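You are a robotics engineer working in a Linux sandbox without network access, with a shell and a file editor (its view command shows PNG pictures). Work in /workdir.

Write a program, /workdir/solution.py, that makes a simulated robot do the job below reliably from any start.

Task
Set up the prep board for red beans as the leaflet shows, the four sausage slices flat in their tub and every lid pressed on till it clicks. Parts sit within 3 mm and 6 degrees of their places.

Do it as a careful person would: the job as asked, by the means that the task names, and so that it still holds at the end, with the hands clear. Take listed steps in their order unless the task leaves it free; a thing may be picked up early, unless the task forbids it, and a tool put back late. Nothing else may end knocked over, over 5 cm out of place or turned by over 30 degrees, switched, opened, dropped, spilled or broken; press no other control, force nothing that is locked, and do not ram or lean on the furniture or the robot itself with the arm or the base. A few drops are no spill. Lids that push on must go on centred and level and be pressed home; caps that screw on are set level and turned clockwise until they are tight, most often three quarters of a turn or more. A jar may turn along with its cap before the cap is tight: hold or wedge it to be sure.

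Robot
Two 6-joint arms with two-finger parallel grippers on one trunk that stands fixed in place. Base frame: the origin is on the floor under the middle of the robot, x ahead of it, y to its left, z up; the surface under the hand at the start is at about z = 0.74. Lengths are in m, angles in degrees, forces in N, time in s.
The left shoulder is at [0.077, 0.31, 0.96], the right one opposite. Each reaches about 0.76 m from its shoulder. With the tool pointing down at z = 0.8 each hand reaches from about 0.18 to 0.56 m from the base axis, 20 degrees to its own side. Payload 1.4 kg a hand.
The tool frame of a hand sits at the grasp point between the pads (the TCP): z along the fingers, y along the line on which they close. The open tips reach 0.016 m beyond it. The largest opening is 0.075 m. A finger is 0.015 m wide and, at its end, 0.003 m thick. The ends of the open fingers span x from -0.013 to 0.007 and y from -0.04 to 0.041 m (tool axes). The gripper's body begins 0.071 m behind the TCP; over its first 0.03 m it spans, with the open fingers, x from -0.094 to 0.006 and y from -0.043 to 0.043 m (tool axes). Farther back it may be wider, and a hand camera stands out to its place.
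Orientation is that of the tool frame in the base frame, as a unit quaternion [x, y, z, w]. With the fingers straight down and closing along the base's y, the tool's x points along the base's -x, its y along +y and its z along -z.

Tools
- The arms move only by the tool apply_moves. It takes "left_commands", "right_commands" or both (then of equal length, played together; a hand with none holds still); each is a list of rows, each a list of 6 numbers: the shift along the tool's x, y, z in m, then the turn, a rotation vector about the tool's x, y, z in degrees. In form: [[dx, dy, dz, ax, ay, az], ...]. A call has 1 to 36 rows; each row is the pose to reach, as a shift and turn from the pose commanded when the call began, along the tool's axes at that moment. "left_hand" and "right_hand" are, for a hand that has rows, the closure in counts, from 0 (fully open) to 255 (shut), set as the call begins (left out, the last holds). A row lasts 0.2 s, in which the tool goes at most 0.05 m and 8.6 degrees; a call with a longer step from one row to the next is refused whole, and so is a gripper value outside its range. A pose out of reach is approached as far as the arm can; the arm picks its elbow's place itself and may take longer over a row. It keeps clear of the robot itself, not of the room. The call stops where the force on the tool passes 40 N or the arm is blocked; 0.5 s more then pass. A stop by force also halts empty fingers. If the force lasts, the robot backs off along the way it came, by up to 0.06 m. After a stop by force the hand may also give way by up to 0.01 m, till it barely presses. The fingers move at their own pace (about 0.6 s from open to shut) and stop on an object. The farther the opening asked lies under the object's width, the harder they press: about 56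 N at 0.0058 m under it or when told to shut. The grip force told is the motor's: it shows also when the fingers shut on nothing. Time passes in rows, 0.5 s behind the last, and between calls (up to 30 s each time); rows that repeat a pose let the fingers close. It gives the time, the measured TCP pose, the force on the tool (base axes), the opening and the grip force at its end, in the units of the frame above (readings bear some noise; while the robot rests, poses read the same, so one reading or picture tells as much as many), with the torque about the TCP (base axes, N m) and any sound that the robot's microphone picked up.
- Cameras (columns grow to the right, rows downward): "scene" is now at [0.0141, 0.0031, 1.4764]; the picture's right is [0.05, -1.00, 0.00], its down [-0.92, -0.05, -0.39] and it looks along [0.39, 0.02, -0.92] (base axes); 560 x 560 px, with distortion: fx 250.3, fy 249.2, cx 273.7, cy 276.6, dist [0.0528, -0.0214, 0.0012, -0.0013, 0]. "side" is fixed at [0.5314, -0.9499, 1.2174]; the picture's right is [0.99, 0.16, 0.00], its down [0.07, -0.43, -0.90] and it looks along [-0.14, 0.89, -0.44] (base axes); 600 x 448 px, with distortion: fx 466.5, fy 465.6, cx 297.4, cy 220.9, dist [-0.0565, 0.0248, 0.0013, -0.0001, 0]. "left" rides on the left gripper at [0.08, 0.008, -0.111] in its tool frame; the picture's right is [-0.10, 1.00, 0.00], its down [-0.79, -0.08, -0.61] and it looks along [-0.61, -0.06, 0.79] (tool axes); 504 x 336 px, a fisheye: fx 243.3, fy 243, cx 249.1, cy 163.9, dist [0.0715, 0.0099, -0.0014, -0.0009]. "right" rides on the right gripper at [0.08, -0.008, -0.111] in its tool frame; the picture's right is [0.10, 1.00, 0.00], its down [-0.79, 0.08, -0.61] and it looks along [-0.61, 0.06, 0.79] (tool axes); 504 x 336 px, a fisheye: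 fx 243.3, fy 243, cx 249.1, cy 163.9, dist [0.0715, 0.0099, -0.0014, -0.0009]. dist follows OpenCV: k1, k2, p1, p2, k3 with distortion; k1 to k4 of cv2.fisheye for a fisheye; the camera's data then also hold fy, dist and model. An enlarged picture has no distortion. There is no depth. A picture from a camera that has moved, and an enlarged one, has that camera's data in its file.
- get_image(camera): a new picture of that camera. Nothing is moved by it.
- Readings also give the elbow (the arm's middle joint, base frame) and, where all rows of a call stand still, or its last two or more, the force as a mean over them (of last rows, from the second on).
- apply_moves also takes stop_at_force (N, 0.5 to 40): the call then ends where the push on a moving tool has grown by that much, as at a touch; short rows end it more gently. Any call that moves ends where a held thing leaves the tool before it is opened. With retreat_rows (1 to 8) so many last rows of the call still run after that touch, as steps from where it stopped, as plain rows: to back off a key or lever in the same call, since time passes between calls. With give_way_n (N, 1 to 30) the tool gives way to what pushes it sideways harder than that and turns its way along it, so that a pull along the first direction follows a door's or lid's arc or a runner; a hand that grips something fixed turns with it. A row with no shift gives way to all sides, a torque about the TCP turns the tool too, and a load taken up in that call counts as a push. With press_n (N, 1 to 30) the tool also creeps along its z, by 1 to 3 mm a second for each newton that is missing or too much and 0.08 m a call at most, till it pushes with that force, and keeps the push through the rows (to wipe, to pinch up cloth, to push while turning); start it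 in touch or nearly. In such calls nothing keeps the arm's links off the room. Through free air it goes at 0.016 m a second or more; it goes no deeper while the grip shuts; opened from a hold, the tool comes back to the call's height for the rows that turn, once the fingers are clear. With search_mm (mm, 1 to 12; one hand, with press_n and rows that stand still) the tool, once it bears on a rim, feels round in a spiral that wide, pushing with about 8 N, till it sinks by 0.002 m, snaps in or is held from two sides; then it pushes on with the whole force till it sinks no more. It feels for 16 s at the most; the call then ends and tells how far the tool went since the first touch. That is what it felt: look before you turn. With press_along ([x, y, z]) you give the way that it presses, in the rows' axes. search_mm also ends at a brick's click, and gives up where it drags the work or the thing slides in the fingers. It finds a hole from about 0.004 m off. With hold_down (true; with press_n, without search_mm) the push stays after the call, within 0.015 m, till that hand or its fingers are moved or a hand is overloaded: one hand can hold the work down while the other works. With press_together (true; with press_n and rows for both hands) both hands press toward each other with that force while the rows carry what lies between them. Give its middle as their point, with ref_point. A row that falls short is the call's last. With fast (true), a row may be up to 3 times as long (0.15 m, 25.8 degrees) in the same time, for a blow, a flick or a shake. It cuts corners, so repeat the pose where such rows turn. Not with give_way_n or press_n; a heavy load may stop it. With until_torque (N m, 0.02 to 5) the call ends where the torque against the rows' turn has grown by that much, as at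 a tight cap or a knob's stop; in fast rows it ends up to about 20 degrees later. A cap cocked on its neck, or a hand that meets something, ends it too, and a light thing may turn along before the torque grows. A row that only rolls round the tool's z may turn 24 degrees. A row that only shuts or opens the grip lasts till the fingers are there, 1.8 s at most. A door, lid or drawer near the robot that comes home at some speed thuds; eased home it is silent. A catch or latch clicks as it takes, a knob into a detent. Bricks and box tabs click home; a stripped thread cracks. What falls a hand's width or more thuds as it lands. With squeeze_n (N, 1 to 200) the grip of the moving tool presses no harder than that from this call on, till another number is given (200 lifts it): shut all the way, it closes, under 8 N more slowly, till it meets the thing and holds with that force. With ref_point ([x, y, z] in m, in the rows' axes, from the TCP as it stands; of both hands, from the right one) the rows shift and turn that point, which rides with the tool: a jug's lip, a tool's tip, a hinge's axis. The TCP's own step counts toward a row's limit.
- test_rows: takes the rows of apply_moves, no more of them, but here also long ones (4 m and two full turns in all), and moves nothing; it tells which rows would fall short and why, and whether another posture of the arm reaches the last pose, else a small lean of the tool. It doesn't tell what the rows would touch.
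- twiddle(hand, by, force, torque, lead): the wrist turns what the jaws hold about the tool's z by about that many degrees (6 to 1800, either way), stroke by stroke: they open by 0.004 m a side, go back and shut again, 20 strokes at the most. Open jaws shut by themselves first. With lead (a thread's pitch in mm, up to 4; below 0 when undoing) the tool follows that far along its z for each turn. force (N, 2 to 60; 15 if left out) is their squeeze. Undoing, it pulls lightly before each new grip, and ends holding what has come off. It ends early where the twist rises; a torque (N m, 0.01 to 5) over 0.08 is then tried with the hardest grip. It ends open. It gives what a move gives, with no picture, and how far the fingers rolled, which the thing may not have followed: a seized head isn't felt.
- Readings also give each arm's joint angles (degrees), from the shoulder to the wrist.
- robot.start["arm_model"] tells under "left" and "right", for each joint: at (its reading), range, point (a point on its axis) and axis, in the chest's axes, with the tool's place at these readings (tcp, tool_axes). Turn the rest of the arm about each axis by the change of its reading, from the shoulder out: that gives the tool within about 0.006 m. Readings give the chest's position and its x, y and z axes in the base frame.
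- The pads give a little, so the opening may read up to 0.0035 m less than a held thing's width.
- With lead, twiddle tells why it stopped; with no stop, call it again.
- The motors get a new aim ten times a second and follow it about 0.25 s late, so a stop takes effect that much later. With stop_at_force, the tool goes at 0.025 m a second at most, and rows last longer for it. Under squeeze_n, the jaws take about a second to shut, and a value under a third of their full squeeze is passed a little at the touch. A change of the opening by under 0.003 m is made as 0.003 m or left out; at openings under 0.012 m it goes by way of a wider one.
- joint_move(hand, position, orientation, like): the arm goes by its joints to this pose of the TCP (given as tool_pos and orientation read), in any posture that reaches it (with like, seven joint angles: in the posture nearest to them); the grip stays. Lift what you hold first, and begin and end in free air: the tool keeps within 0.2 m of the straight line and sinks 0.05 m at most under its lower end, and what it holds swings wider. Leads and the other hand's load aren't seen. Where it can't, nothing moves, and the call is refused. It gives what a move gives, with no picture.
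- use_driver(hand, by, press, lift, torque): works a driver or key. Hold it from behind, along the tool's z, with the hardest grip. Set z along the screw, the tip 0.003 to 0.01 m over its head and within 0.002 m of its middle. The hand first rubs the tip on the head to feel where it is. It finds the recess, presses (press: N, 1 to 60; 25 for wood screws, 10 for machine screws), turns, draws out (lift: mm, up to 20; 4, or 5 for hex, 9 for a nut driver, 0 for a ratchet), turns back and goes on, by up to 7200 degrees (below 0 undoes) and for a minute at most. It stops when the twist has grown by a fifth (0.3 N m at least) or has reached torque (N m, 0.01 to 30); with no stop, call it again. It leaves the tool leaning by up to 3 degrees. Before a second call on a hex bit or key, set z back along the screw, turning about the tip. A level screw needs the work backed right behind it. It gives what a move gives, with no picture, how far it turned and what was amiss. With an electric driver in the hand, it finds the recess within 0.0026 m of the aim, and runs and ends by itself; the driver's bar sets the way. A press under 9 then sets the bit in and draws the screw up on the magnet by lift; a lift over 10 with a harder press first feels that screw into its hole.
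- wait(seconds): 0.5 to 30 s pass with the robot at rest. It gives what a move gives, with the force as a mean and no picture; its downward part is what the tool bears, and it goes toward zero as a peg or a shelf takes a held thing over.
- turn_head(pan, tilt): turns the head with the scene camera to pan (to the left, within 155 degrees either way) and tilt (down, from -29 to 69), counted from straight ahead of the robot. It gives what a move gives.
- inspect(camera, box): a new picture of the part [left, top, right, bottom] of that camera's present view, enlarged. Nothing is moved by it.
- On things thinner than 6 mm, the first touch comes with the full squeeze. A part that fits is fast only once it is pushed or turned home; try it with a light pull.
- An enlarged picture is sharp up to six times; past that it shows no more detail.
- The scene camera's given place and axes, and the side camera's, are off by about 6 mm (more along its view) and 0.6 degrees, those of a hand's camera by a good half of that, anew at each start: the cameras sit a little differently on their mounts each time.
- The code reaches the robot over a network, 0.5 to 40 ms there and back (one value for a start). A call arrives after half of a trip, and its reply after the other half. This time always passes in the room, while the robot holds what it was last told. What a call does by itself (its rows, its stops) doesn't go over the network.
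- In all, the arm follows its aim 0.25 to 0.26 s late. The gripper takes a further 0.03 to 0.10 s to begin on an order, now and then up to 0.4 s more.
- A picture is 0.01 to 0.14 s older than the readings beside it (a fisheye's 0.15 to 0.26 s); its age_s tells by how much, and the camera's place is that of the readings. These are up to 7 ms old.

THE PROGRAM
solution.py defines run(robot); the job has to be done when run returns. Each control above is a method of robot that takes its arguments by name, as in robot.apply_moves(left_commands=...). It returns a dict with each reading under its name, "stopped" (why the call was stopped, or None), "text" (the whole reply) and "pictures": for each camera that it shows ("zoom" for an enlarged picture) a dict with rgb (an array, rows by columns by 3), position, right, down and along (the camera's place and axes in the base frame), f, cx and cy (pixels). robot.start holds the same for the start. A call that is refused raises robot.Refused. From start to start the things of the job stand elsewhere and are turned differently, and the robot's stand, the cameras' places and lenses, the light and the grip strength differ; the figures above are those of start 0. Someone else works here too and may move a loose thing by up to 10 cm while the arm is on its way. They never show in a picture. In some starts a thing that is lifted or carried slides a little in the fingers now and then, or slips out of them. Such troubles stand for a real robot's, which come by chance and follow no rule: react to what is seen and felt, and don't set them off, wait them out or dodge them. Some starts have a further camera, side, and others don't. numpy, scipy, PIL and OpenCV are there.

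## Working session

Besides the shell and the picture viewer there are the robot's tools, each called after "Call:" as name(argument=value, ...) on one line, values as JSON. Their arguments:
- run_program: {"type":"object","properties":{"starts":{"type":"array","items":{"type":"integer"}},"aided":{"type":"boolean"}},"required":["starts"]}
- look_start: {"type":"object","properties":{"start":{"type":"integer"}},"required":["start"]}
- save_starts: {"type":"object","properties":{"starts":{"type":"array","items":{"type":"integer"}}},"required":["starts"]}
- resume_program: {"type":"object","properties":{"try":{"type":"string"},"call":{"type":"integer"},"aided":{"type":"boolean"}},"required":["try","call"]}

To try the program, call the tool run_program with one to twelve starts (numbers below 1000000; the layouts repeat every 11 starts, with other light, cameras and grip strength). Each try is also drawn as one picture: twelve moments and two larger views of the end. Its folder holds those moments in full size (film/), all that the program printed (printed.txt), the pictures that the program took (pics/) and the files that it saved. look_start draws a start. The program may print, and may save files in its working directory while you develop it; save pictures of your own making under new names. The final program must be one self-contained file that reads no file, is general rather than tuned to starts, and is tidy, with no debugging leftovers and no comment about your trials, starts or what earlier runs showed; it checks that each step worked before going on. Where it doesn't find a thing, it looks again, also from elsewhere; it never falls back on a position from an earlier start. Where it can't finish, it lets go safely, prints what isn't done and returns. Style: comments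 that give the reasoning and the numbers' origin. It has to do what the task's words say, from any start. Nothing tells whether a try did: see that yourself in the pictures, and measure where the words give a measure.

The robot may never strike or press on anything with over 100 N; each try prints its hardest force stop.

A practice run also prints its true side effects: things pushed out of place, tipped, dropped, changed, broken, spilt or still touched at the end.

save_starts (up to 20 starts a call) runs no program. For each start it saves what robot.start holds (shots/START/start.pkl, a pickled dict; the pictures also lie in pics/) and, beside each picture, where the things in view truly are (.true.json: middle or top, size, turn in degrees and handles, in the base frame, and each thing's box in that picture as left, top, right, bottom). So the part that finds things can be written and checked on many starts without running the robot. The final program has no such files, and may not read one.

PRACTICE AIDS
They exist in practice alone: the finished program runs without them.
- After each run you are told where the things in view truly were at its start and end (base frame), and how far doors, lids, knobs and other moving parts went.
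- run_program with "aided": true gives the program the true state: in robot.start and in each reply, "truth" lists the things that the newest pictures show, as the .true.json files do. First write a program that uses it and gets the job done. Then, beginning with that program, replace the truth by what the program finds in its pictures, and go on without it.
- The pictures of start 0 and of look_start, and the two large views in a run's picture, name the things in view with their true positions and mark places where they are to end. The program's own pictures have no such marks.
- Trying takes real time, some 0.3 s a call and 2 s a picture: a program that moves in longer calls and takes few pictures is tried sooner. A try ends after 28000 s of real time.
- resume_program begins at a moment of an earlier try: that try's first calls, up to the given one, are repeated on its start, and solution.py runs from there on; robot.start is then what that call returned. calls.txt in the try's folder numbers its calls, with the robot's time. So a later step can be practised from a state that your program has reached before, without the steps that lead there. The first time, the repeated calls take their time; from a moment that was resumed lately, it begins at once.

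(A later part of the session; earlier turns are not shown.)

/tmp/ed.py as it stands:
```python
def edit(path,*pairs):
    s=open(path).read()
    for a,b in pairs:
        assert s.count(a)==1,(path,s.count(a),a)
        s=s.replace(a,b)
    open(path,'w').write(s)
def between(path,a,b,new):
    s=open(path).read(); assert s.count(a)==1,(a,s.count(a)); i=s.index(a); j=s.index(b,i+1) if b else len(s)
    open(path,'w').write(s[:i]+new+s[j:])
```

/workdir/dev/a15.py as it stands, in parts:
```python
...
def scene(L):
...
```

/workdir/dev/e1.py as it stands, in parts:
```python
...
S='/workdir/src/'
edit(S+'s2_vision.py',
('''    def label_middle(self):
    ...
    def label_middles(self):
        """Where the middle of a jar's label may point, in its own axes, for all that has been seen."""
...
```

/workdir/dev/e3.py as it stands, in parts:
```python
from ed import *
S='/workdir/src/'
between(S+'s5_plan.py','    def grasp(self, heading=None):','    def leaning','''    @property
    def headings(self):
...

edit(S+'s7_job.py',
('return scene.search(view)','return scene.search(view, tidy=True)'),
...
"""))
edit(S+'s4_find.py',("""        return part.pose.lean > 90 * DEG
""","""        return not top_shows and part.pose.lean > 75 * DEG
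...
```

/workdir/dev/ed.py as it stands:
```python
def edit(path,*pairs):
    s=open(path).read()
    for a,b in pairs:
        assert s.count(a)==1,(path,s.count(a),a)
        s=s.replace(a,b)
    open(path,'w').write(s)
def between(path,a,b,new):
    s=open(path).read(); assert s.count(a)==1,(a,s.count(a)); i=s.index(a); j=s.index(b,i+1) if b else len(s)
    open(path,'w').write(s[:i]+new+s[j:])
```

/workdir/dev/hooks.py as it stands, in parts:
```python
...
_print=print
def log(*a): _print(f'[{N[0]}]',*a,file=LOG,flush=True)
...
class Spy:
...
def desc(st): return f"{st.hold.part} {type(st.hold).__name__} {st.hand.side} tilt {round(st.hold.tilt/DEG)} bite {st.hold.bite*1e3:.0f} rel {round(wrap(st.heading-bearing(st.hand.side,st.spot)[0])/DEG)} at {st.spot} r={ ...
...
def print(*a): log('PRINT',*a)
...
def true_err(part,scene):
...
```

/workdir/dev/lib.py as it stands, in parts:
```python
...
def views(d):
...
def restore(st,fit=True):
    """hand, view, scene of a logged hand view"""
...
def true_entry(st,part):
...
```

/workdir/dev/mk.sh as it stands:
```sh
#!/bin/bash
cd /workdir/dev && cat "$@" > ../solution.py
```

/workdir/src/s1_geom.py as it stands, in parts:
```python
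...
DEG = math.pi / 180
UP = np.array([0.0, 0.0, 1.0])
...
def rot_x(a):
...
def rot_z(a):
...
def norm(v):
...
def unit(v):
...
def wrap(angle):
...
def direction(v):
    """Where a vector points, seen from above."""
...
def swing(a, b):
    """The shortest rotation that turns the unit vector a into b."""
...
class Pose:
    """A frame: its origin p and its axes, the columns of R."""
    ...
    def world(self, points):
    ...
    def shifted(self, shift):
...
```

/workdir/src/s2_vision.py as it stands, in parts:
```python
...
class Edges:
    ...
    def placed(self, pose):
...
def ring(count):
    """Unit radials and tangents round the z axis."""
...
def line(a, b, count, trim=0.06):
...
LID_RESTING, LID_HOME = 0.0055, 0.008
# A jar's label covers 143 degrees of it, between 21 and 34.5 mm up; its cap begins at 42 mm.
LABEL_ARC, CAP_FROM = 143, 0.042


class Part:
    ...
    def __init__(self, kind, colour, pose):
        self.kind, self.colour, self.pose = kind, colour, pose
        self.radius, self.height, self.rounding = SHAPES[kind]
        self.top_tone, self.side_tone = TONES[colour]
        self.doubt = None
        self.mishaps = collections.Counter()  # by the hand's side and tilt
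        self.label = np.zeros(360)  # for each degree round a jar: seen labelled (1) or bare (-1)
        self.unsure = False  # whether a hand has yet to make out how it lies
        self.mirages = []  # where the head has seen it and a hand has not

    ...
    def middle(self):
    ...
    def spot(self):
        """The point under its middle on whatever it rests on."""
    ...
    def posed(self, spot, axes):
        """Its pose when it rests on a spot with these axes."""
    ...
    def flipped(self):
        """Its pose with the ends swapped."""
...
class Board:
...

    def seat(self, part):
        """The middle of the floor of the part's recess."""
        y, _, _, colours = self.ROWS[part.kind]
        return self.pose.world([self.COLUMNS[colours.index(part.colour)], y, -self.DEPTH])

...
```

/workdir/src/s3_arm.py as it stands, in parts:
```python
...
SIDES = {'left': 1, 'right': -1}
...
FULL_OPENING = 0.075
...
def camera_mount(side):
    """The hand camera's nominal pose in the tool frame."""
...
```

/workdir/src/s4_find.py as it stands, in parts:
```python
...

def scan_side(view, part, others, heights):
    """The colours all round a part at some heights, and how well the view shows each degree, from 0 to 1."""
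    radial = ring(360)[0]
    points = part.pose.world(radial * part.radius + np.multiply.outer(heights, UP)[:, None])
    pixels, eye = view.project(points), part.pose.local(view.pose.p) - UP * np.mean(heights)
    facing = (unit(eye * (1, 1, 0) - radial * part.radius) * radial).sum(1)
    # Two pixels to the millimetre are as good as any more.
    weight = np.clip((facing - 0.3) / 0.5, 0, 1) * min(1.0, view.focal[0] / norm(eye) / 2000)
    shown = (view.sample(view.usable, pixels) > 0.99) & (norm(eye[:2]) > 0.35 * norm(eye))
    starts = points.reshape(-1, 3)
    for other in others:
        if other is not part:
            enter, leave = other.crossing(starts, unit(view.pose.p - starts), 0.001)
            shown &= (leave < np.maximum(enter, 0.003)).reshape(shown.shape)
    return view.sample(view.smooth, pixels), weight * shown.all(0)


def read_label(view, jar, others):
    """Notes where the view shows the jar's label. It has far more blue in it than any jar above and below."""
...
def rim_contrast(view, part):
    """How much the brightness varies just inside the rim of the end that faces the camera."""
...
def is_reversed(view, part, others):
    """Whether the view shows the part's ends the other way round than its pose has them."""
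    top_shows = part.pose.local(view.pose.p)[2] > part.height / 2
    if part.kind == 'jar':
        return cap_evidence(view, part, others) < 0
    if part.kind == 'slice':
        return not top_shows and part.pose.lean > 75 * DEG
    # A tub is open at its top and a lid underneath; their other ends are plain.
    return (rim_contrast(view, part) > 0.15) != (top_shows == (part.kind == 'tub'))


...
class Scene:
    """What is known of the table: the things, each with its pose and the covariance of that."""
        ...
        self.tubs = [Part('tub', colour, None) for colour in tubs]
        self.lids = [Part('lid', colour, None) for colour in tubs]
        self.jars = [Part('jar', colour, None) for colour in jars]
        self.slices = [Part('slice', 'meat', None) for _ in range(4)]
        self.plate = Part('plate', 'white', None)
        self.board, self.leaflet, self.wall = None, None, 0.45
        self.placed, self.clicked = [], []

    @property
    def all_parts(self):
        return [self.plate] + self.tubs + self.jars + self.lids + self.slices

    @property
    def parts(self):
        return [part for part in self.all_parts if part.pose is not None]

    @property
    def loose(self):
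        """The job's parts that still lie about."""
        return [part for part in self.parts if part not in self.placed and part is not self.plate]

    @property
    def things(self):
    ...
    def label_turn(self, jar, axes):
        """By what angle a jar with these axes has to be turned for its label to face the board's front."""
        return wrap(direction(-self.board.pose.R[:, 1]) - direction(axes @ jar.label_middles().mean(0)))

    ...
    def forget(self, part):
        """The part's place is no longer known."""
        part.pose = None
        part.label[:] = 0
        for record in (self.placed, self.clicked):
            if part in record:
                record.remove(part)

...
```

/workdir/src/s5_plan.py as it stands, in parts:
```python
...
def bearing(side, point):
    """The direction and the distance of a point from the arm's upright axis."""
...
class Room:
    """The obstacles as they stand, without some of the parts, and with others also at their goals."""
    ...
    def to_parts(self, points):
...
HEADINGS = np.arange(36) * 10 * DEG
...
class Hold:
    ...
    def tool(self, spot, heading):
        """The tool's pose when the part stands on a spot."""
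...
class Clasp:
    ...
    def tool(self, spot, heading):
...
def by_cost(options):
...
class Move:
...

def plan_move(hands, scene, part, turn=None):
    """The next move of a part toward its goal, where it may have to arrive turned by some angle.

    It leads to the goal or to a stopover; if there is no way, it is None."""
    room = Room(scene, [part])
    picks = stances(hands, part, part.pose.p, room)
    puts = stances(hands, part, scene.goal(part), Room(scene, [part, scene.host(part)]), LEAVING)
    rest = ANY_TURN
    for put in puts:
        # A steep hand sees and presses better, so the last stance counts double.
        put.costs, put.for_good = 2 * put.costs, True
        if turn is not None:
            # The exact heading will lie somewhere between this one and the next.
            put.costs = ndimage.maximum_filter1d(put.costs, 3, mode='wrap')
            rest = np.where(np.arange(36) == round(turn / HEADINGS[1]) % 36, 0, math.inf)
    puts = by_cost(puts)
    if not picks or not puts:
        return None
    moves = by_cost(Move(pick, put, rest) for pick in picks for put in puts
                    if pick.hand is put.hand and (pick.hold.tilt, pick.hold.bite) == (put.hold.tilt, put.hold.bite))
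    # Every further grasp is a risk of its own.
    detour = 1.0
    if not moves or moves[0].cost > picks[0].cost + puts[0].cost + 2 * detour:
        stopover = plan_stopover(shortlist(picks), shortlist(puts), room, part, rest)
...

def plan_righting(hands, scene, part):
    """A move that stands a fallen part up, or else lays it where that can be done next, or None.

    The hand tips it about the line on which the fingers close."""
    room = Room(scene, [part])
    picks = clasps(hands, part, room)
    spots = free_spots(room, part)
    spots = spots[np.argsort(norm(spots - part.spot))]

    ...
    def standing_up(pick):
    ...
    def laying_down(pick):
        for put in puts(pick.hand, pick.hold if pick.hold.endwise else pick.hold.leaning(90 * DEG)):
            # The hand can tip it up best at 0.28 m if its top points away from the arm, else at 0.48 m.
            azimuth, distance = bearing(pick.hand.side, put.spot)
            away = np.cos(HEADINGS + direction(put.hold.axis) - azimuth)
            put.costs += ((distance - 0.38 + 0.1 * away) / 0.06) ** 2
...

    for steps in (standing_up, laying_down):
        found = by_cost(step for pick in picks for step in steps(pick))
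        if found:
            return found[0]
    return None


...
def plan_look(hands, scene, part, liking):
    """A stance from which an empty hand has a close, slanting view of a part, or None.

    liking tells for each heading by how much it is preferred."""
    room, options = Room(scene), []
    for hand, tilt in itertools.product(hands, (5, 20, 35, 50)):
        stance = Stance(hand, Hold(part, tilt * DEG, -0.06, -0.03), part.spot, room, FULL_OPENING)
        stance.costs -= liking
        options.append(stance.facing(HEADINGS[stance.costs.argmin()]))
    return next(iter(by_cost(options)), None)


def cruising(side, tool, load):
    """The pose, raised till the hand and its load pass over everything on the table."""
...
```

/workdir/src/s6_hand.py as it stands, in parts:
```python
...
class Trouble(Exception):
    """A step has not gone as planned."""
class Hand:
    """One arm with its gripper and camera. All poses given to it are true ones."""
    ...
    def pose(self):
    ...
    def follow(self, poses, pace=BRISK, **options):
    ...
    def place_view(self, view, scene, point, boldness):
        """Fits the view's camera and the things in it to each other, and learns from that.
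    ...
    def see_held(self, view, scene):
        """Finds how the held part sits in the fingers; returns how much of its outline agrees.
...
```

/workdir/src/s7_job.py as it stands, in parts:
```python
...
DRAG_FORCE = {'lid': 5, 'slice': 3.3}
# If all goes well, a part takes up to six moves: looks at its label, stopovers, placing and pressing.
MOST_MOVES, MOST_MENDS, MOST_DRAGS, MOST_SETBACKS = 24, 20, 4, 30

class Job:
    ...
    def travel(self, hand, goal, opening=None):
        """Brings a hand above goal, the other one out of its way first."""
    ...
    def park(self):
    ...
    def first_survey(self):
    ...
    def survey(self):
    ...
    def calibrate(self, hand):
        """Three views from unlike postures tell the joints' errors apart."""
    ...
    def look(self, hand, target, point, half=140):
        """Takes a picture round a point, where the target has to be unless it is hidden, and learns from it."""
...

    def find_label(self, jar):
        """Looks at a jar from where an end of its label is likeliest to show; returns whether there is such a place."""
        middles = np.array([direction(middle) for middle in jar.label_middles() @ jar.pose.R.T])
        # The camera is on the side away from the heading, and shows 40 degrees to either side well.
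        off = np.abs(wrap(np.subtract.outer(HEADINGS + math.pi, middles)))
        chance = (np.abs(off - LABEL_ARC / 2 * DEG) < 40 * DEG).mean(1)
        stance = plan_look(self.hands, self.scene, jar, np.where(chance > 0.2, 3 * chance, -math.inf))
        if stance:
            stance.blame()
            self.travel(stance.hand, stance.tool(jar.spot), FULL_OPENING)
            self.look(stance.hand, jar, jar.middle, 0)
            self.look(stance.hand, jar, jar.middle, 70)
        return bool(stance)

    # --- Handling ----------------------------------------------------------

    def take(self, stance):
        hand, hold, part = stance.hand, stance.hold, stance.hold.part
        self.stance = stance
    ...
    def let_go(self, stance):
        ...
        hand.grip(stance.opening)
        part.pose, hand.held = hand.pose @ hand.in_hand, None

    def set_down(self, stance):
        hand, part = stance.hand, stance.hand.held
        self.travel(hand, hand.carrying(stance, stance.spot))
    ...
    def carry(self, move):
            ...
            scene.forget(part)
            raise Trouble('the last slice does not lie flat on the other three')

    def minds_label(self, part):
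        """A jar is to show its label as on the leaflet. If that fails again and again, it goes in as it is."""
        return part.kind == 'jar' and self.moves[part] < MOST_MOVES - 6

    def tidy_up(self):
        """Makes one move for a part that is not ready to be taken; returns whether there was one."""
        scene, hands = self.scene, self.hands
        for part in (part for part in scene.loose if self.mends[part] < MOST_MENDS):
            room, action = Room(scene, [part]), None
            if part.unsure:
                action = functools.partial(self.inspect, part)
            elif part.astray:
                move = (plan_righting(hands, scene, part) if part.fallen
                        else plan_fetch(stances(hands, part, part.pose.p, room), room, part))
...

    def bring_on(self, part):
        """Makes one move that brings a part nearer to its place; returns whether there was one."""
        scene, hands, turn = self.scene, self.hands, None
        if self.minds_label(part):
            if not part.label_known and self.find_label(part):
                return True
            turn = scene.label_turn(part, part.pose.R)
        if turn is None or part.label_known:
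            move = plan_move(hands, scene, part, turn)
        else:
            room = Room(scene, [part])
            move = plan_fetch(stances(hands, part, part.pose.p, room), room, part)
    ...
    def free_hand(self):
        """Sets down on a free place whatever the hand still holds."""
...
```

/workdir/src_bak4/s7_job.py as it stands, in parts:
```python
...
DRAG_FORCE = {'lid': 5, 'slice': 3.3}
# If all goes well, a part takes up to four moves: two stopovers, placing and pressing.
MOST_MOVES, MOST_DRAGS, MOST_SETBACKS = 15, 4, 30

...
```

```bash
cd /workdir/dev; cat > b6.py <<'E'
# single-view label readings vs truth; and true jar yaw relative to the camera
from lib import *
R=[]
for d in sys.argv[1:]:
    for st in views(d):
        S=Scene(); idx=[i for i,p in enumerate(S.all_parts) if p.kind=='jar' and st['parts'][i] is not None and (st['held']==i or st['held'] is None and norm(st['parts'][i][0]+[0,0,.028]-st['point'])<.01)]
        if not idx: continue
        h,v,sc,f=restore(st,False); f=h.place_view(v,sc,st['point'],8); j=sc.all_parts[idx[0]]
        sup=h.see_held(v,sc) if h.held else f.support[j] if f else -1
        t=true_entry(st,j); b=[x for x in st['truth'] if x['name']=='prep board']
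        if not t or j.fallen: continue
        read_label(v,j,sc.things); m=j.label_middles()
        off=(direction(sc.board.pose.R[:,0])/DEG-b[0]['yaw']+180)%360-180 if b else 0
        true=(t['yaw']+off-90)*DEG; err=wrap(direction(j.pose.R@m.mean(0))-true)/DEG; eye=v.pose.p-j.middle; rel=wrap(direction(eye)-true)/DEG
        print(d[-2:],st['n'],j.colour[:3],'H' if h.held else '-','F' if v.model=='fisheye' else f'{v.focal[0]:.0f}',f'sup {sup:.2f} yaw {t["yaw"]:.0f} rel {rel:.0f} el {math.degrees(math.asin(unit(eye)[2])):.0f} n {len(m)}',f'err {err:.1f}' if len(m)<9 else '')
E
python3 b6.py 035_start53 > a.out & python3 b6.py 035_start51 > b.out; wait; head -32 a.out; grep bla b.out | head -14
```

```text
53 423 ora - F sup 0.99 yaw 97 rel 146 el 49 n 111 
53 424 ora - 833 sup 0.88 yaw 97 rel 146 el 49 n 104 
53 427 ora - F sup 0.95 yaw 97 rel -104 el 33 n 5 err 1.0
53 428 ora - 782 sup 0.91 yaw 97 rel -104 el 33 n 3 err 3.0
53 431 ora - F sup 0.86 yaw 97 rel -169 el 67 n 121 
53 433 ora - 347 sup 0.88 yaw 97 rel -168 el 64 n 117 
53 441 ora H F sup 0.94 yaw 7 rel -166 el 58 n 121 
53 448 ora - F sup 0.88 yaw 4 rel 11 el 56 n 39 
53 450 ora - 348 sup 0.91 yaw 4 rel 12 el 52 n 35 
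53 458 ora H F sup 0.71 yaw -100 rel 12 el 43 n 39 
53 460 ora H 348 sup 0.78 yaw -104 rel 15 el 44 n 35 
53 468 bla - F sup 0.93 yaw -146 rel 21 el 41 n 14 
53 469 bla - 808 sup 0.79 yaw -146 rel 21 el 41 n 6 err 1.0
53 471 bla - F sup 0.84 yaw -146 rel -30 el 49 n 6 err -2.0
53 473 bla - 347 sup 0.72 yaw -146 rel -30 el 42 n 4 err -1.0
53 482 bla H F sup 0.89 yaw -94 rel -31 el 32 n 5 err -0.2
53 484 bla H 347 sup 0.73 yaw -94 rel -31 el 33 n 4 err -1.7
53 491 yel - F sup 0.93 yaw -5 rel -99 el 32 n 5 err 1.4
53 492 yel - 788 sup 0.92 yaw -5 rel -99 el 32 n 3 err 2.4
53 495 yel - F sup 0.91 yaw -5 rel -60 el 40 n 5 err 0.4
53 497 yel - 347 sup 0.86 yaw -5 rel -60 el 32 n 3 err 0.4
53 505 yel H F sup 0.73 yaw -93 rel -61 el 19 n 3 err 1.6
53 507 yel H 347 sup 0.72 yaw -96 rel -61 el 20 n 3 err 1.0
53 516 bro - F sup 0.78 yaw -37 rel -69 el 50 n 5 err 0.5
53 517 bro - 830 sup 0.75 yaw -37 rel -69 el 50 n 3 err 1.5
53 519 bro - F sup 0.68 yaw -37 rel -81 el 61 n 5 err 1.5
53 521 bro - 347 sup 0.70 yaw -37 rel -80 el 57 n 3 err 1.5
53 528 bro H F sup 0.75 yaw -47 rel -82 el 51 n 3 err 0.8
53 535 bro - F sup 0.71 yaw -47 rel 16 el 61 n 44 
53 537 bro - 348 sup 0.72 yaw -47 rel 14 el 58 n 38 
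53 544 bro H F sup 0.65 yaw -95 rel 12 el 52 n 39 
53 546 bro H 348 sup 0.75 yaw -95 rel 13 el 51 n 38 
51 381 bla - F sup 1.00 yaw 22 rel -135 el 42 n 196 
51 382 bla - 811 sup 0.83 yaw 22 rel -135 el 41 n 191 
51 384 bla - F sup 0.91 yaw 22 rel -155 el 32 n 360 
51 385 bla - 789 sup 0.74 yaw 22 rel -155 el 32 n 360 
51 387 bla - F sup 1.00 yaw 22 rel -146 el 42 n 360 
51 388 bla - 803 sup 0.93 yaw 22 rel -146 el 42 n 360 
51 390 bla - F sup 0.84 yaw 22 rel -154 el 22 n 360 
51 391 bla - 758 sup 0.73 yaw 22 rel -154 el 22 n 360 
51 394 bla - F sup 0.88 yaw 22 rel -155 el 33 n 360 
51 395 bla - 779 sup 0.79 yaw 22 rel -155 el 33 n 360 
51 397 bla - F sup 1.00 yaw 22 rel -145 el 42 n 360 
51 398 bla - 804 sup 0.98 yaw 22 rel -145 el 42 n 360 
51 400 bla - F sup 0.84 yaw 22 rel -155 el 22 n 360 
51 401 bla - 751 sup 0.71 yaw 22 rel -155 el 22 n 360 
```

```bash
cd /workdir/dev; python3 b6.py 035_start52 029_start11 029_start16 029_start40 029_start41 029_start42 > c.out & python3 b6.py 029_start45 029_start46 032_start43 032_start46 032_start47 032_start48 032_start50 > d.out; wait; cat > b7.py <<'E'
import re,numpy as np,sys
R=[]
for f in 'abcd':
  for l in open(f+'.out'):
    if 'err' in l:
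        w=l.split(); rel=float(w[10]); e=float(w[-1]); s=np.sign(rel); R.append((s,np.tan(np.radians(s*71.5-rel)),e,w[3]=='H',w[4]=='F',float(w[12]),float(w[6])))
        if abs(e)>4.5: print(l.strip())
R=np.array(R); R=R[abs(R[:,2])<10]
for name,m in (('all',R[:,0]!=0),('held',R[:,3]>0),('free',R[:,3]==0),('fish',R[:,4]>0),('zoom',R[:,4]==0)):
    r=R[m]; A=np.c_[np.ones(len(r)),r[:,0],r[:,1]]; x=np.linalg.lstsq(A,r[:,2],rcond=None)[0]; print(name,len(r),x.round(2),r[:,2].std().round(2),(r[:,2]-A@x).std().round(2))
E
python3 b7.py
```

```text
51 439 bla - 348 sup 0.90 yaw 22 rel -116 el 46 n 6 err 4.7
51 458 yel - 813 sup 0.86 yaw 18 rel -112 el 41 n 5 err 4.7
40 444 yel - F sup -1.00 yaw -50 rel -36 el 47 n 5 err 59.9
40 446 yel - F sup -1.00 yaw -50 rel -35 el 50 n 5 err 68.9
40 448 yel - F sup -1.00 yaw -50 rel -35 el 53 n 7 err -149.1
40 456 yel - F sup -1.00 yaw -50 rel -35 el 43 n 5 err 46.9
40 458 yel - F sup -1.00 yaw -50 rel -34 el 47 n 5 err 56.9
40 468 yel - F sup -1.00 yaw -50 rel -36 el 40 n 5 err 46.9
40 470 yel - F sup -1.00 yaw -50 rel -35 el 45 n 5 err 53.9
40 480 yel - F sup -1.00 yaw -50 rel -36 el 37 n 5 err 47.9
40 492 yel - F sup -1.00 yaw -50 rel -35 el 34 n 5 err 47.9
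40 504 yel - F sup -1.00 yaw -50 rel -35 el 31 n 5 err 45.9
40 516 yel - F sup -1.00 yaw -50 rel -36 el 50 n 5 err 65.9
40 528 yel - F sup -1.00 yaw -50 rel -35 el 28 n 3 err 43.9
40 542 yel - F sup -1.00 yaw -50 rel -35 el 51 n 5 err -143.1
40 544 yel - F sup -1.00 yaw -50 rel -35 el 54 n 5 err -139.1
40 552 yel - F sup -1.00 yaw -50 rel -35 el 26 n 3 err 50.9
40 564 yel - F sup -1.00 yaw -50 rel -35 el 44 n 5 err 51.9
40 566 yel - F sup -1.00 yaw -50 rel -35 el 48 n 5 err 54.9
40 576 yel - F sup -1.00 yaw -50 rel -36 el 40 n 5 err 46.9
40 578 yel - F sup -1.00 yaw -50 rel -35 el 45 n 8 err -96.8
42 443 ora - 348 sup 0.92 yaw 97 rel 118 el 51 n 8 err -5.0
42 472 bla H F sup 0.98 yaw -145 rel 29 el 34 n 6 err 5.2
46 665 yel H F sup 0.49 yaw -66 rel -69 el 12 n 3 err 5.4
46 667 yel H F sup 0.41 yaw -66 rel -69 el 12 n 3 err 5.5
47 660 bro - 348 sup -1.00 yaw -43 rel 4 el 34 n 3 err 82.7
47 662 bro - 347 sup -1.00 yaw -43 rel 4 el 39 n 3 err 87.7
47 664 bro - 347 sup -1.00 yaw -43 rel 4 el 43 n 3 err 94.7
50 532 bla H 347 sup 0.72 yaw 3 rel -109 el 11 n 4 err 4.6
all 193 [ 0.22 -0.92  2.54] 2.03 1.1
held 83 [ 0.47 -0.78  2.38] 2.0 1.31
free 110 [-0.   -1.05  2.7 ] 2.04 0.84
fish 93 [ 0.29 -0.65  2.26] 1.87 1.21
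zoom 100 [ 0.17 -1.17  2.8 ] 2.17 0.89
```

```bash
cd /workdir/dev; cat > e4.py <<'E'
from ed import *
S='/workdir/src/'
edit(S+'s2_vision.py',
('''# A jar's label covers 143 degrees of it, between 21 and 34.5 mm up; its cap begins at 42 mm.
LABEL_ARC, CAP_FROM = 143, 0.042
''','''# A jar's label covers 141 degrees of it, between 21 and 34.5 mm up; its cap begins at 42 mm.
LABEL_ARC, LABEL_RADIUS, CAP_FROM = 141, 0.0188, 0.042
'''),
('''        self.unsure = False ''','''        self.label_looks = []  # the headings with which the label has been looked for where it stands
        self.unsure = False '''),
('''    @property
    def label_known(self):
''','''    def doubt_label(self, trust):
        """It has been moved, so that what was seen of its label counts for less."""
        self.label *= trust
        self.label_looks = []

    @property
    def label_known(self):
'''))
edit(S+'s4_find.py',
('''def scan_side(view, part, others, heights):
    """The colours all round a part at some heights, and how well the view shows each degree, from 0 to 1."""
    radial = ring(360)[0]
    points = part.pose.world(radial * part.radius + np''','''def scan_side(view, part, others, heights):
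    """The colours all round a jar at some heights, and how well the view shows each degree, from 0 to 1."""
    radial = ring(360)[0]
    points = part.pose.world(radial * LABEL_RADIUS + np'''),
('        part.label[:] = 0\n','        part.doubt_label(0)\n'))
edit(S+'s5_plan.py',
('''        stance.costs -= liking
''','''        stance.costs -= liking
        for i in np.flatnonzero(stance.costs < math.inf):
            eye = stance.hold.tool(part.spot, HEADINGS[i]).world(camera_mount(hand.side).p)
            sight = line(eye, part.spot + UP * part.rise / 2, 25, 0)
            stance.costs[i] += 2 * (others.to_parts(sight).min(initial=1.0) < 0.008)
'''),
("    room, options = Room(scene), []\n    for hand, tilt in itertools.product(hands, (5, 20","    room, others, options = Room(scene), Room(scene, [part]), []\n    for hand, tilt in itertools.product(hands, (5, 20"),
('''            put.costs = ndimage.maximum_filter1d(put.costs, 3, mode='wrap')
''','''            put.costs = ndimage.maximum_filter1d(put.costs, 3, mode='wrap')
            put.costs += 0.6 * ~shows_label_end(scene.board.front)
'''),
('''def plan_move(hands''','''def shows_label_end(middle):
    """For each heading, whether the camera has an end of a label in view whose middle points this way."""
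    # The camera is on the side away from the heading, and shows 35 degrees to either side well.
    return np.abs(np.abs(wrap(HEADINGS + math.pi - middle)) - LABEL_ARC / 2 * DEG) < 35 * DEG


def plan_move(hands'''))
edit(S+'s2_vision.py',('''    def seat(self, part):
''','''    @property
    def front(self):
        """The direction from which the leaflet shows it."""
        return direction(-self.pose.R[:, 1])

    def seat(self, part):
'''))
edit(S+'s4_find.py',("direction(-self.board.pose.R[:, 1]) - direction(axes","self.board.front - direction(axes"))
between(S+'s7_job.py','    def find_label(','    # --- Handling','''    def find_label(self, jar):
        """Looks at a jar from where an end of its label is likeliest to show, till it has been seen.

        Returns whether that could be done."""
        while not jar.label_known:
            chance = np.mean([shows_label_end(direction(jar.pose.R @ middle)) for middle in jar.label_middles()], 0)
            for heading in jar.label_looks:
                chance[np.abs(wrap(HEADINGS - heading)) < 25 * DEG] = 0
            stance = plan_look(self.hands, self.scene, jar, np.where(chance > 0.2, 3 * chance, -math.inf))
            if not stance:
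                return False
            jar.label_looks.append(stance.heading)
            self.travel(stance.hand, stance.tool(jar.spot), FULL_OPENING)
            self.look(stance.hand, jar, jar.middle, 0)
            self.look(stance.hand, jar, jar.middle, 70)
        return True

''')
edit(S+'s7_job.py',
('''        part.pose, hand.held = hand.pose @ hand.in_hand, None
''','''        part.pose, hand.held = hand.pose @ hand.in_hand, None
        # Each grasp turns a jar by a degree or two.
        part.doubt_label(0.1)
'''),
('''            raise Trouble('the last slice does not lie flat on the other three')
''','''            raise Trouble('the last slice does not lie flat on the other three')
        # Of the 6 degrees allowed, 1.5 are left for the error of the look.
        if self.minds_label(part) and self.find_label(part) and abs(scene.label_turn(part, part.pose.R)) > 4.5 * DEG:
            scene.placed.remove(part)
            print(f'The label of the {part} is askew.')
'''),
('''        scene, hands, turn = self.scene, self.hands, None
        if self.minds_label(part):
            if not part.label_known and self.find_label(part):
                return True
            turn = scene.label_turn(part, part.pose.R)
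        if turn is None or part.label_known:
            move = plan_move(hands, scene, part, turn)
        else:
''','''        scene, hands = self.scene, self.hands
        if not self.minds_label(part):
            move = plan_move(hands, scene, part)
        elif self.find_label(part):
            move = plan_move(hands, scene, part, scene.label_turn(part, part.pose.R))
        else:
'''),
("""# If all goes well, a part takes up to six moves: looks at its label, stopovers, placing and pressing.
MOST_MOVES, MOST_MENDS, MOST_DRAGS, MOST_SETBACKS = 24, 20, 4, 30""","""# If all goes well, a part takes up to four moves: two stopovers, placing and pressing.
MOST_MOVES, MOST_MENDS, MOST_DRAGS, MOST_SETBACKS = 20, 20, 4, 30"""))
E
python3 e4.py; grep -n "def look" -A22 ../src/s7_job.py | head -30
cat > x10.py <<'E'
# experiment: topple parts on purpose by giving the program a false belief, then let it recover
def run(robot):
    j=JOB[0]=Job(Spy(robot)); sc=j.scene
    def attempt(f,*a):
        try: return f(*a)
        except Trouble as t:
            print('T',t)
            try: j.free_hand()
            except Trouble as t: print('T2',t)
    try:
        j.first_survey()
        for h in j.hands: j.calibrate(h)
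        rng=np.random.default_rng(int(abs(robot.start['left_tool_pos'][0])*1e4)+SEED)
        near=lambda ps:min(ps,key=lambda p:min(bearing(s,p.pose.p)[1] for s in SIDES)+rng.uniform(0,.15))
        for p in [near(sc.jars),near(sc.tubs),near(sc.lids),near(sc.slices),near(sc.jars)]:
            if p.pose is None or p.fallen: continue
            flip=p.kind=='lid' or rng.random()<.25
            p.pose=p.flipped().shifted(0); p.pose=Pose(p.pose.p-[0,0,0],p.pose.R)
            p.pose=p.posed(np.r_[p.middle[:2],p.spot[2]],rot_x(math.pi))
            for k in range(1+flip):
                m=plan_righting(j.hands,sc,p)
                log('SABOTAGE',p,k,m and (desc(m.pick),desc(m.put)))
                if not m: break
                attempt(j.carry,m)
                if p.pose is None: break
            # forget it and let the program find it
            j.park(); sc.forget(p); p.unsure=True; j.mends[p]=0
            for k in range(8):
                log('RECOVER',p,k)
                if p.pose is None:
                    j.survey(); log('  head finds',p,p.pose and (p.middle,round(p.pose.lean/DEG),true_err(p,sc)))
                    if p.pose is None: attempt(j.seek,p)
                    if p.pose is None: break
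                if not(p.unsure or p.astray): break
                for q in sc.loose: j.drags[q]=9
                if attempt(j.tidy_up) is False: break
            log('RESULT',p,p.pose and (round(p.pose.lean/DEG),true_err(p,sc)))
        j.park()
    except Exception as e:
        import traceback; log(traceback.format_exc()); _print('CRASH',repr(e)[:200])
    finally: log('END')
SEED=0
E
./mk.sh ../src/s*.py hooks.py x10.py
```

```text
111:    def look(self, hand, target, point, half=140):
112-        """Takes a picture round a point, where the target has to be unless it is hidden, and learns from it."""
113-        for boldness in (5, 10, 10):
114-            view = hand.picture(point, half) if half else hand.picture()
115-            fit = hand.place_view(view, self.scene, point, boldness)
116-            there = target is None or fit and (fit.support[target] > 0.3 or fit.seen[target] < 0.12)
117-            jar, support = target, fit and target and fit.support[target] * (fit.seen[target] > 0.3)
118-            if hand.held:
119-                jar, support = hand.held, hand.see_held(view, self.scene)
120-            if support and support > 0.55 and jar.kind == 'jar' and not (jar.fallen or hand.suspected):
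121-                read_label(view, jar, self.scene.things)
122-            if there and not hand.suspected:
123-                break
124-            # From a little higher there are other things in front and behind.
125-            hand.follow([hand.pose.shifted(UP * 0.02)], rest=5)
126-        hand.suspected = None
127-        if not there:
128-            raise Trouble(f'the {target} is not where it was')
129-        return view
130-
131-    def examine(self, part):
132-        """Brings an empty hand over a part that is in its place, and fits the part to its view.
133-
```

Call:
run_program(starts=[0,5], aided=true)

```text
start 0: the program ran to its end; ended at 434 s after 173 calls; force stops 0; side effects: none; picture: runs/036_start0/film.png
truly, at the start (base frame, m): prep board middle [0.515, 0.129, 0.751], turned -91.0 degrees; celery tub middle [0.547, 0.467, 0.77], turned -88.0 degrees; pepper tub middle [0.704, 0.358, 0.77], turned -99.0 degrees; onion tub middle [0.661, 0.087, 0.77], turned 171.0 degrees; sausage tub middle [0.665, 0.484, 0.77], turned 124.0 degrees; cajun seasoning jar middle [0.539, 0.341, 0.768], turned 148.0 degrees; black pepper jar middle [0.362, 0.289, 0.768], turned -154.0 degrees; bouillon jar middle [0.407, 0.439, 0.768], turned 152.0 degrees; thyme jar middle [0.666, 0.206, 0.768], turned 4.0 degrees; thick sausage slice middle [0.356, -0.288, 0.746], turned 159.0 degrees; thick sausage slice middle [0.357, 0.043, 0.746], turned 145.0 degrees; thick sausage slice middle [0.657, -0.032, 0.746], turned -80.0 degrees; thick sausage slice middle [0.357, -0.212, 0.746], turned -132.0 degrees; tub lid middle [0.604, -0.127, 0.747], turned -92.0 degrees; tub lid middle [0.632, -0.434, 0.747], turned 105.0 degrees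; tub lid middle [0.452, -0.359, 0.747], turned -108.0 degrees
truly, at the end (base frame, m): prep board middle [0.515, 0.129, 0.751], turned -91.0 degrees; celery tub middle [0.324, 0.279, 0.77], turned -43.0 degrees; pepper tub middle [0.704, 0.358, 0.77], turned -99.0 degrees; onion tub middle [0.661, 0.087, 0.77], turned 171.0 degrees; sausage tub middle [0.665, 0.484, 0.77], turned 124.0 degrees; cajun seasoning jar middle [0.539, 0.341, 0.768], turned 148.0 degrees; black pepper jar middle [0.342, 0.179, 0.768], turned -154.0 degrees; bouillon jar middle [0.407, 0.439, 0.768], turned 152.0 degrees; thyme jar middle [0.666, 0.206, 0.768], turned 4.0 degrees; thick sausage slice middle [0.356, -0.288, 0.746], turned 159.0 degrees; thick sausage slice middle [0.357, 0.043, 0.746], turned 145.0 degrees; thick sausage slice middle [0.657, -0.032, 0.746], turned -80.0 degrees; thick sausage slice middle [0.357, -0.212, 0.746], turned -132.0 degrees; tub lid middle [0.604, -0.127, 0.747], turned -92.0 degrees; tub lid middle [0.632, -0.434, 0.747], turned 105.0 degrees; tub lid middle [0.453, -0.36, 0.747], turned -110.0 degrees
CRASH AttributeError("'NoneType' object has no attribute 'p'")

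start 5: the program ran to its end; ended at 764 s after 309 calls; force stops 0; side effects: none; picture: runs/036_start5/film.png
truly, at the start (base frame, m): prep board middle [0.453, 0.022, 0.751], turned 37.0 degrees; celery tub middle [0.663, 0.318, 0.77], turned 38.0 degrees; pepper tub middle [0.561, 0.249, 0.77], turned -141.0 degrees; onion tub middle [0.538, 0.357, 0.77], turned -160.0 degrees; sausage tub middle [0.472, 0.273, 0.77], turned -167.0 degrees; cajun seasoning jar middle [0.398, 0.339, 0.768], turned 22.0 degrees; black pepper jar middle [0.446, 0.475, 0.768], turned 69.0 degrees; bouillon jar middle [0.742, 0.253, 0.768], turned 134.0 degrees; thyme jar middle [0.368, 0.256, 0.768], turned -134.0 degrees; thick sausage slice middle [0.613, -0.198, 0.746], turned 172.0 degrees; thick sausage slice middle [0.519, -0.42, 0.746], turned -109.0 degrees; thick sausage slice middle [0.51, -0.263, 0.751], turned 134.0 degrees; thick sausage slice middle [0.299, -0.291, 0.746], turned 102.0 degrees; tub lid middle [0.692, -0.366, 0.747], turned -21.0 degrees; tub lid middle [0.528, -0.546, 0.747], turned 9.0 degrees; tub lid middle [0.419, -0.481, 0.747], turned 50.0 degrees
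truly, at the end (base frame, m): prep board middle [0.453, 0.022, 0.751], turned 37.0 degrees; celery tub middle [0.663, 0.318, 0.77], turned 38.0 degrees; pepper tub middle [0.561, 0.249, 0.77], turned -141.0 degrees; onion tub middle [0.381, -0.383, 0.77], turned 80.0 degrees; sausage tub middle [0.472, 0.273, 0.77], turned -167.0 degrees; cajun seasoning jar middle [0.398, 0.339, 0.768], turned 22.0 degrees; black pepper jar middle [0.446, 0.475, 0.768], turned 69.0 degrees; bouillon jar middle [0.742, 0.253, 0.768], turned 134.0 degrees; thyme jar middle [0.569, -0.106, 0.768], turned -172.0 degrees; thick sausage slice middle [0.613, -0.198, 0.746], turned 172.0 degrees; thick sausage slice middle [0.519, -0.42, 0.746], turned -109.0 degrees; thick sausage slice middle [0.51, -0.263, 0.751], turned 134.0 degrees; thick sausage slice middle [0.299, -0.291, 0.746], turned 102.0 degrees; tub lid middle [0.692, -0.366, 0.747], turned -21.0 degrees; tub lid middle [0.528, -0.546, 0.747], turned 9.0 degrees; tub lid middle [0.316, -0.199, 0.747], turned 161.0 degrees
```

```bash
cd /workdir/dev; cat > fs.sh <<'E'
#!/bin/bash
for d in ../runs/$1*; do echo == $d; grep -E "SABOT|head finds|INSPECTED|made out|RESULT|PRINT|SEEK|TAKE|SET_DOWN|Error" $d/log.txt | sed -E 's/ at \[[^]]*\] r=/ r=/g; s/bite -?[0-9]+ //g; s/ +/ /g; s/sausage //g; s/array//' | grep -v "${2:-zzz}" | cut -c1-150; done
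E
chmod +x fs.sh; ./fs.sh 036; tail -12 ../runs/036_start0/log.txt | cut -c1-200
```

```text
== ../runs/036_start0
[27] SABOTAGE black jar 0 ('black jar Clasp right tilt 55 rel -3 r=0.663 cost 1.0', 'black jar Clasp right tilt -34 rel -104 r=0.344 cost 0.6')
[27] TAKE black jar Clasp right tilt 55 rel -3 r=0.663 cost 1.0
[35] SET_DOWN black jar Clasp right tilt -34 rel -104 r=0.344 cost 0.6
[48] head finds black jar (([ 0.2634, -0.0218, 0.758 ]), 90, '| est-true [1.2, -1.2, -0.0] tilt 90')
[51] made out True (0.16, 0.29)
[51] INSPECTED black jar [ 0.2642 -0.0214 0.758 ] lean 90 dir -48 | est-true [2.0, -0.9, -0.0] tilt 90
[51] TAKE black jar Clasp right tilt -35 rel -102 r=0.345 cost 0.6
[60] SET_DOWN black jar Clasp right tilt 55 rel 0 r=0.556 cost 1.0
[73] made out True (0.11, 0.14)
[73] INSPECTED black jar [0.3409 0.1802 0.768 ] lean 0 dir -165 | est-true [0.0, -0.5, -0.0] tilt 0
[73] RESULT black jar (0, '| est-true [0.0, -0.5, -0.0] tilt 0')
[73] SABOTAGE yellow tub 0 ('yellow tub Clasp left tilt 50 rel -39 r=0.517 cost 0.8', 'yellow tub Clasp left tilt -39 rel 120 r=0.322 cost 0.9')
[73] TAKE yellow tub Clasp left tilt 50 rel -39 r=0.517 cost 0.8
[81] SET_DOWN yellow tub Clasp left tilt -39 rel 120 r=0.322 cost 0.9
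[89] SABOTAGE yellow tub 1 ('yellow tub Clasp left tilt 0 rel -60 r=0.323 cost 1.0', 'yellow tub Clasp left tilt 69 rel 0 r=0.497 cost 2.6')
[89] TAKE yellow tub Clasp left tilt 0 rel -60 r=0.323 cost 1.0
[99] SET_DOWN yellow tub Clasp left tilt 69 rel 0 r=0.497 cost 2.6
[113] head finds yellow tub (([ 0.3733, -0.0718, 0.77 ]), 0, '| est-true [1.7, -0.2, -0.0] tilt 180')
[117] made out True (-0.03, 0.14)
[117] INSPECTED yellow tub [ 0.3742 -0.0712 0.7676] lean 180 dir 61 | est-true [2.6, 0.5, -2.4] tilt 180
[117] TAKE yellow tub Clasp right tilt 50 rel 34 r=0.389 cost 0.9
[126] SET_DOWN yellow tub Clasp right tilt -39 rel -112 r=0.328 cost 0.8
[138] made out True (0.02, 0.54)
[138] INSPECTED yellow tub [ 0.2587 -0.043 0.767 ] lean 90 dir 121 | est-true [0.8, -2.4, -0.0] tilt 90
[138] TAKE yellow tub Clasp left tilt 15 rel 0 r=0.396 cost 1.8
[147] SET_DOWN yellow tub Clasp left tilt -54 rel 99 r=0.263 cost 1.1
[161] made out True (0.01, 1.21)
[161] INSPECTED yellow tub [0.323 0.2781 0.77 ] lean 0 dir -54 | est-true [-0.9, -2.7, -0.0] tilt 0
[161] RESULT yellow tub (0, '| est-true [-0.9, -2.7, -0.0] tilt 0')
[161] SABOTAGE white lid 0 ('white lid Clasp right tilt 50 rel 38 r=0.392 cost 1.0', 'white lid Clasp right tilt -39 rel -91 r=0.385 cost 0.7')
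[161] TAKE white lid Clasp right tilt 50 rel 38 r=0.392 cost 1.0
[170] SET_DOWN white lid Clasp right tilt -39 rel -91 r=0.385 cost 0.7
[171] PRINT T the right hand stopped in row 13 (right hand): the held thing left the tool
AttributeError: 'NoneType' object has no attribute 'p'
== ../runs/036_start5
[27] SABOTAGE brown jar 0 ('brown jar Clasp right tilt 55 rel -1 r=0.641 cost 1.0', 'brown jar Clasp right tilt -34 rel -119 r=0.326 cost 0.7')
[27] TAKE brown jar Clasp right tilt 55 rel -1 r=0.641 cost 1.0
[36] SET_DOWN brown jar Clasp right tilt -34 rel -119 r=0.326 cost 0.7
[50] head finds brown jar (([ 0.383 , -0.3591, 0.758 ]), 90, '| est-true [1.4, -0.1, -0.0] tilt 90')
[53] made out True (0.08, 0.08)
[53] INSPECTED brown jar [ 0.3842 -0.3607 0.758 ] lean 90 dir -130 | est-true [2.6, -1.6, -0.0] tilt 90
[53] TAKE brown jar Clasp right tilt -35 rel -120 r=0.330 cost 0.7
[62] SET_DOWN brown jar Clasp right tilt 55 rel 2 r=0.569 cost 1.0
[74] made out True (0.07, 0.18)
[74] INSPECTED brown jar [ 0.6008 -0.1191 0.768 ] lean 0 dir -133 | est-true [1.1, 0.6, -0.0] tilt 0
[74] RESULT brown jar (0, '| est-true [1.1, 0.6, -0.0] tilt 0')
[74] SABOTAGE white tub 0 ('white tub Clasp left tilt 50 rel -27 r=0.485 cost 0.9', 'white tub Clasp left tilt -39 rel -116 r=0.321 cost 0.8')
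[74] TAKE white tub Clasp left tilt 50 rel -27 r=0.485 cost 0.9
[84] SET_DOWN white tub Clasp left tilt -39 rel -116 r=0.321 cost 0.8
[91] SABOTAGE white tub 1 ('white tub Clasp left tilt -10 rel 63 r=0.321 cost 2.0', 'white tub Clasp left tilt 59 rel 5 r=0.558 cost 1.1')
[91] TAKE white tub Clasp left tilt -10 rel 63 r=0.321 cost 2.0
[106] PRINT T the white tub is not where it was
[111] head finds white tub (([0.4007, 0.2749, 0.767 ]), 90, '| est-true [1.3, 1.2, -0.0] tilt 90')
[114] made out True (-0.0, 0.51)
[114] INSPECTED white tub [0.3975 0.2734 0.767 ] lean 90 dir -121 | est-true [-1.7, -0.2, -0.0] tilt 90
[114] TAKE white tub Clasp right tilt 50 rel -1 r=0.665 cost 0.8
[124] SET_DOWN white tub Clasp right tilt -40 rel 84 r=0.330 cost 0.7
[136] made out True (0.0, 0.9)
[136] INSPECTED white tub [ 0.3846 -0.3815 0.77 ] lean 0 dir 34 | est-true [3.1, -2.1, -0.0] tilt 0
[136] RESULT white tub (0, '| est-true [3.1, -2.1, -0.0] tilt 0')
[136] SABOTAGE white lid 0 ('white lid Clasp right tilt -30 rel -83 r=0.404 cost 0.5', 'white lid Clasp right tilt 59 rel -57 r=0.335 cost 1.6')
[136] TAKE white lid Clasp right tilt -30 rel -83 r=0.404 cost 0.5
[148] SET_DOWN white lid Clasp right tilt 59 rel -57 r=0.335 cost 1.6
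[157] SABOTAGE white lid 1 ('white lid Clasp right tilt -20 rel -57 r=0.335 cost 0.3', 'white lid Clasp right tilt 32 rel 5 r=0.573 cost 0.4')
[157] TAKE white lid Clasp right tilt -20 rel -57 r=0.335 cost 0.3
[167] SET_DOWN white lid Clasp right tilt 32 rel 5 r=0.573 cost 0.4
[183] head finds white lid (([0.2982, 0.2164, 0.763 ]), 49, '| est-true [0.1, -0.3, 16.0] tilt 180')
[186] made out True (0.01, 0.56)
[186] INSPECTED white lid [0.2962 0.2136 0.747 ] lean 180 dir 84 | est-true [-1.9, -3.1, -0.0] tilt 180
[186] TAKE white lid Clasp left tilt -30 rel -70 r=0.252 cost 0.4
[196] SET_DOWN white lid Clasp left tilt 59 rel -62 r=0.328 cost 1.6
[208] made out True (0.05, 0.08)
[208] INSPECTED white lid [0.3268 0.1023 0.7703] lean 90 dir -100 | est-true [0.3, -0.1, 0.3] tilt 90
[208] TAKE white lid Clasp right tilt 30 rel 24 r=0.483 cost 0.5
[217] SET_DOWN white lid Clasp right tilt -22 rel -41 r=0.279 cost 0.3
[230] made out True (0.0, 0.09)
[230] INSPECTED white lid [ 0.319 -0.1996 0.7441] lean 0 dir -77 | est-true [3.0, -3.9, -2.9] tilt 0
[230] RESULT white lid (0, '| est-true [3.0, -3.9, -2.9] tilt 0')
[230] SABOTAGE slice 0 None
[235] head finds slice (([ 0.3004, -0.2874, 0.746 ]), 0, '| est-true [1.6, 0.3, -0.0] tilt 0')
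[238] made out True (0.09, 0.21)
[238] INSPECTED slice [ 0.3009 -0.2896 0.746 ] lean 0 dir -97 | est-true [2.1, -1.9, -0.0] tilt 0
[238] RESULT slice (0, '| est-true [2.1, -1.9, -0.0] tilt 0')
[238] SABOTAGE brown jar 0 ('brown jar Clasp right tilt 55 rel 2 r=0.570 cost 1.0', 'brown jar Clasp right tilt -34 rel -82 r=0.398 cost 0.7')
[238] TAKE brown jar Clasp right tilt 55 rel 2 r=0.570 cost 1.0
[250] SET_DOWN brown jar Clasp right tilt -34 rel -82 r=0.398 cost 0.7
[258] SABOTAGE brown jar 1 ('brown jar Clasp right tilt 0 rel 8 r=0.398 cost 0.1', 'brown jar Clasp right tilt 0 rel 12 r=0.398 cost 0.1')
[258] TAKE brown jar Clasp right tilt 0 rel 8 r=0.398 cost 0.1
[269] SET_DOWN brown jar Clasp right tilt 0 rel 12 r=0.398 cost 0.1
[281] head finds brown jar (([ 0.4313, -0.1756, 0.7699]), 31, '| est-true [-4.8, 4.2, 11.9] tilt 90')
[284] made out True (0.08, 0.19)
[284] INSPECTED brown jar [ 0.4382 -0.1789 0.7562] lean 87 dir -64 | est-true [2.1, 1.0, -1.8] tilt 90
[284] TAKE brown jar Clasp right tilt -20 rel -81 r=0.397 cost 0.5
[295] SET_DOWN brown jar Clasp right tilt 59 rel -1 r=0.557 cost 1.1
[308] made out True (0.05, 0.22)
[308] INSPECTED brown jar [ 0.571 -0.1026 0.768 ] lean 0 dir -168 | est-true [1.8, 0.8, -0.0] tilt 0
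[308] RESULT brown jar (0, '| est-true [1.8, 0.8, -0.0] tilt 0')
  File "solution.py", line 2753, in run
    j.park(); sc.forget(p); p.unsure=True; j.mends[p]=0
              ~~~~~~~~~^^^
  File "solution.py", line 2650, in g
    if before: before(self,*a,**k)
               ~~~~~~^^^^^^^^^^^^^
  File "solution.py", line 2680, in <lambda>
    wrapm(Scene,'forget',None,lambda sc,p:log('FORGET',p,p.pose.p,p in sc.placed))
                                                         ^^^^^^^^
AttributeError: 'NoneType' object has no attribute 'p'

[173] END
```

```bash
cd /workdir/dev; cat > e5.py <<'E'
from ed import *
S='/workdir/src/'
edit(S+'s4_find.py',("(rim_contrast(view, part) > 0.15)","(rim_contrast(view, part) > 0.33)"),
("    # A tub is open at its top and a lid underneath; their other ends are plain.\n","    # A tub is open at its top and a lid underneath. Open ends measured over 0.5, plain ones under 0.2.\n"))
edit(S+'s5_plan.py',
('def plan_righting(hands, scene, part):','def plan_righting(hands, scene, part, at_once=False):'),
('''    for steps in (standing_up, laying_down):
        found = by_cost(step for pick in picks for step in steps(pick))
        if found:
            return found[0]
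    return None
''','''    steps = by_cost(step for pick in picks for step in standing_up(pick))
    if not steps and not at_once:
        steps, now, tried = by_cost(step for pick in picks for step in laying_down(pick)), part.pose, []
        for step in steps:
            laid = part.posed(step.put.spot, rot_z(step.put.heading) @ swing(UP, step.put.hold.axis))
            if len(tried) < 8 and all(norm(laid.p - other.p) > 0.03 for other in tried):
                tried.append(laid)
                part.pose = laid
                onward, part.pose = plan_righting(hands, scene, part, True), now
                if onward:
                    return step
    return steps[0] if steps else None
'''))
edit('hooks.py',("log('FORGET',p,p.pose.p,p in sc.placed)","p.pose and log('FORGET',p,p.pose.p,p in sc.placed)"))
E
python3 e5.py; cat > x11.py <<'E'
# stress: let go of carried parts on the way, now and then
_arr=Hand.arrive; RNG=[None]; DROPS=[0]
def arrive(h,route,opening):
    if RNG[0] is None: RNG[0]=np.random.default_rng(int(abs(h.robot.start['left_tool_pos'][0])*1e4)+SEED)
    r=RNG[0]
    if h.held and h.pose.p[2]<1 and len(route)>2 and DROPS[0]<5 and r.random()<PDROP[h.held.kind]:
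        DROPS[0]+=1; k=int(r.integers(0,max(1,min(len(route)-1,9))))
        log('DROP',h.held,'at',route[k].p)
        if k: h.follow(route[:k],rest=0)
        h.follow(route[k:k+4],opening=min(.075,h.opening+.012),rest=3)
        raise Trouble('the part was let go on purpose')
    return _arr(h,route,opening)
Hand.arrive=arrive
PDROP={'tub':.22,'jar':.2,'lid':.2,'slice':.15}
SEED=0
E
./mk.sh ../src/s*.py hooks.py x11.py
```

```text
(no output)
```

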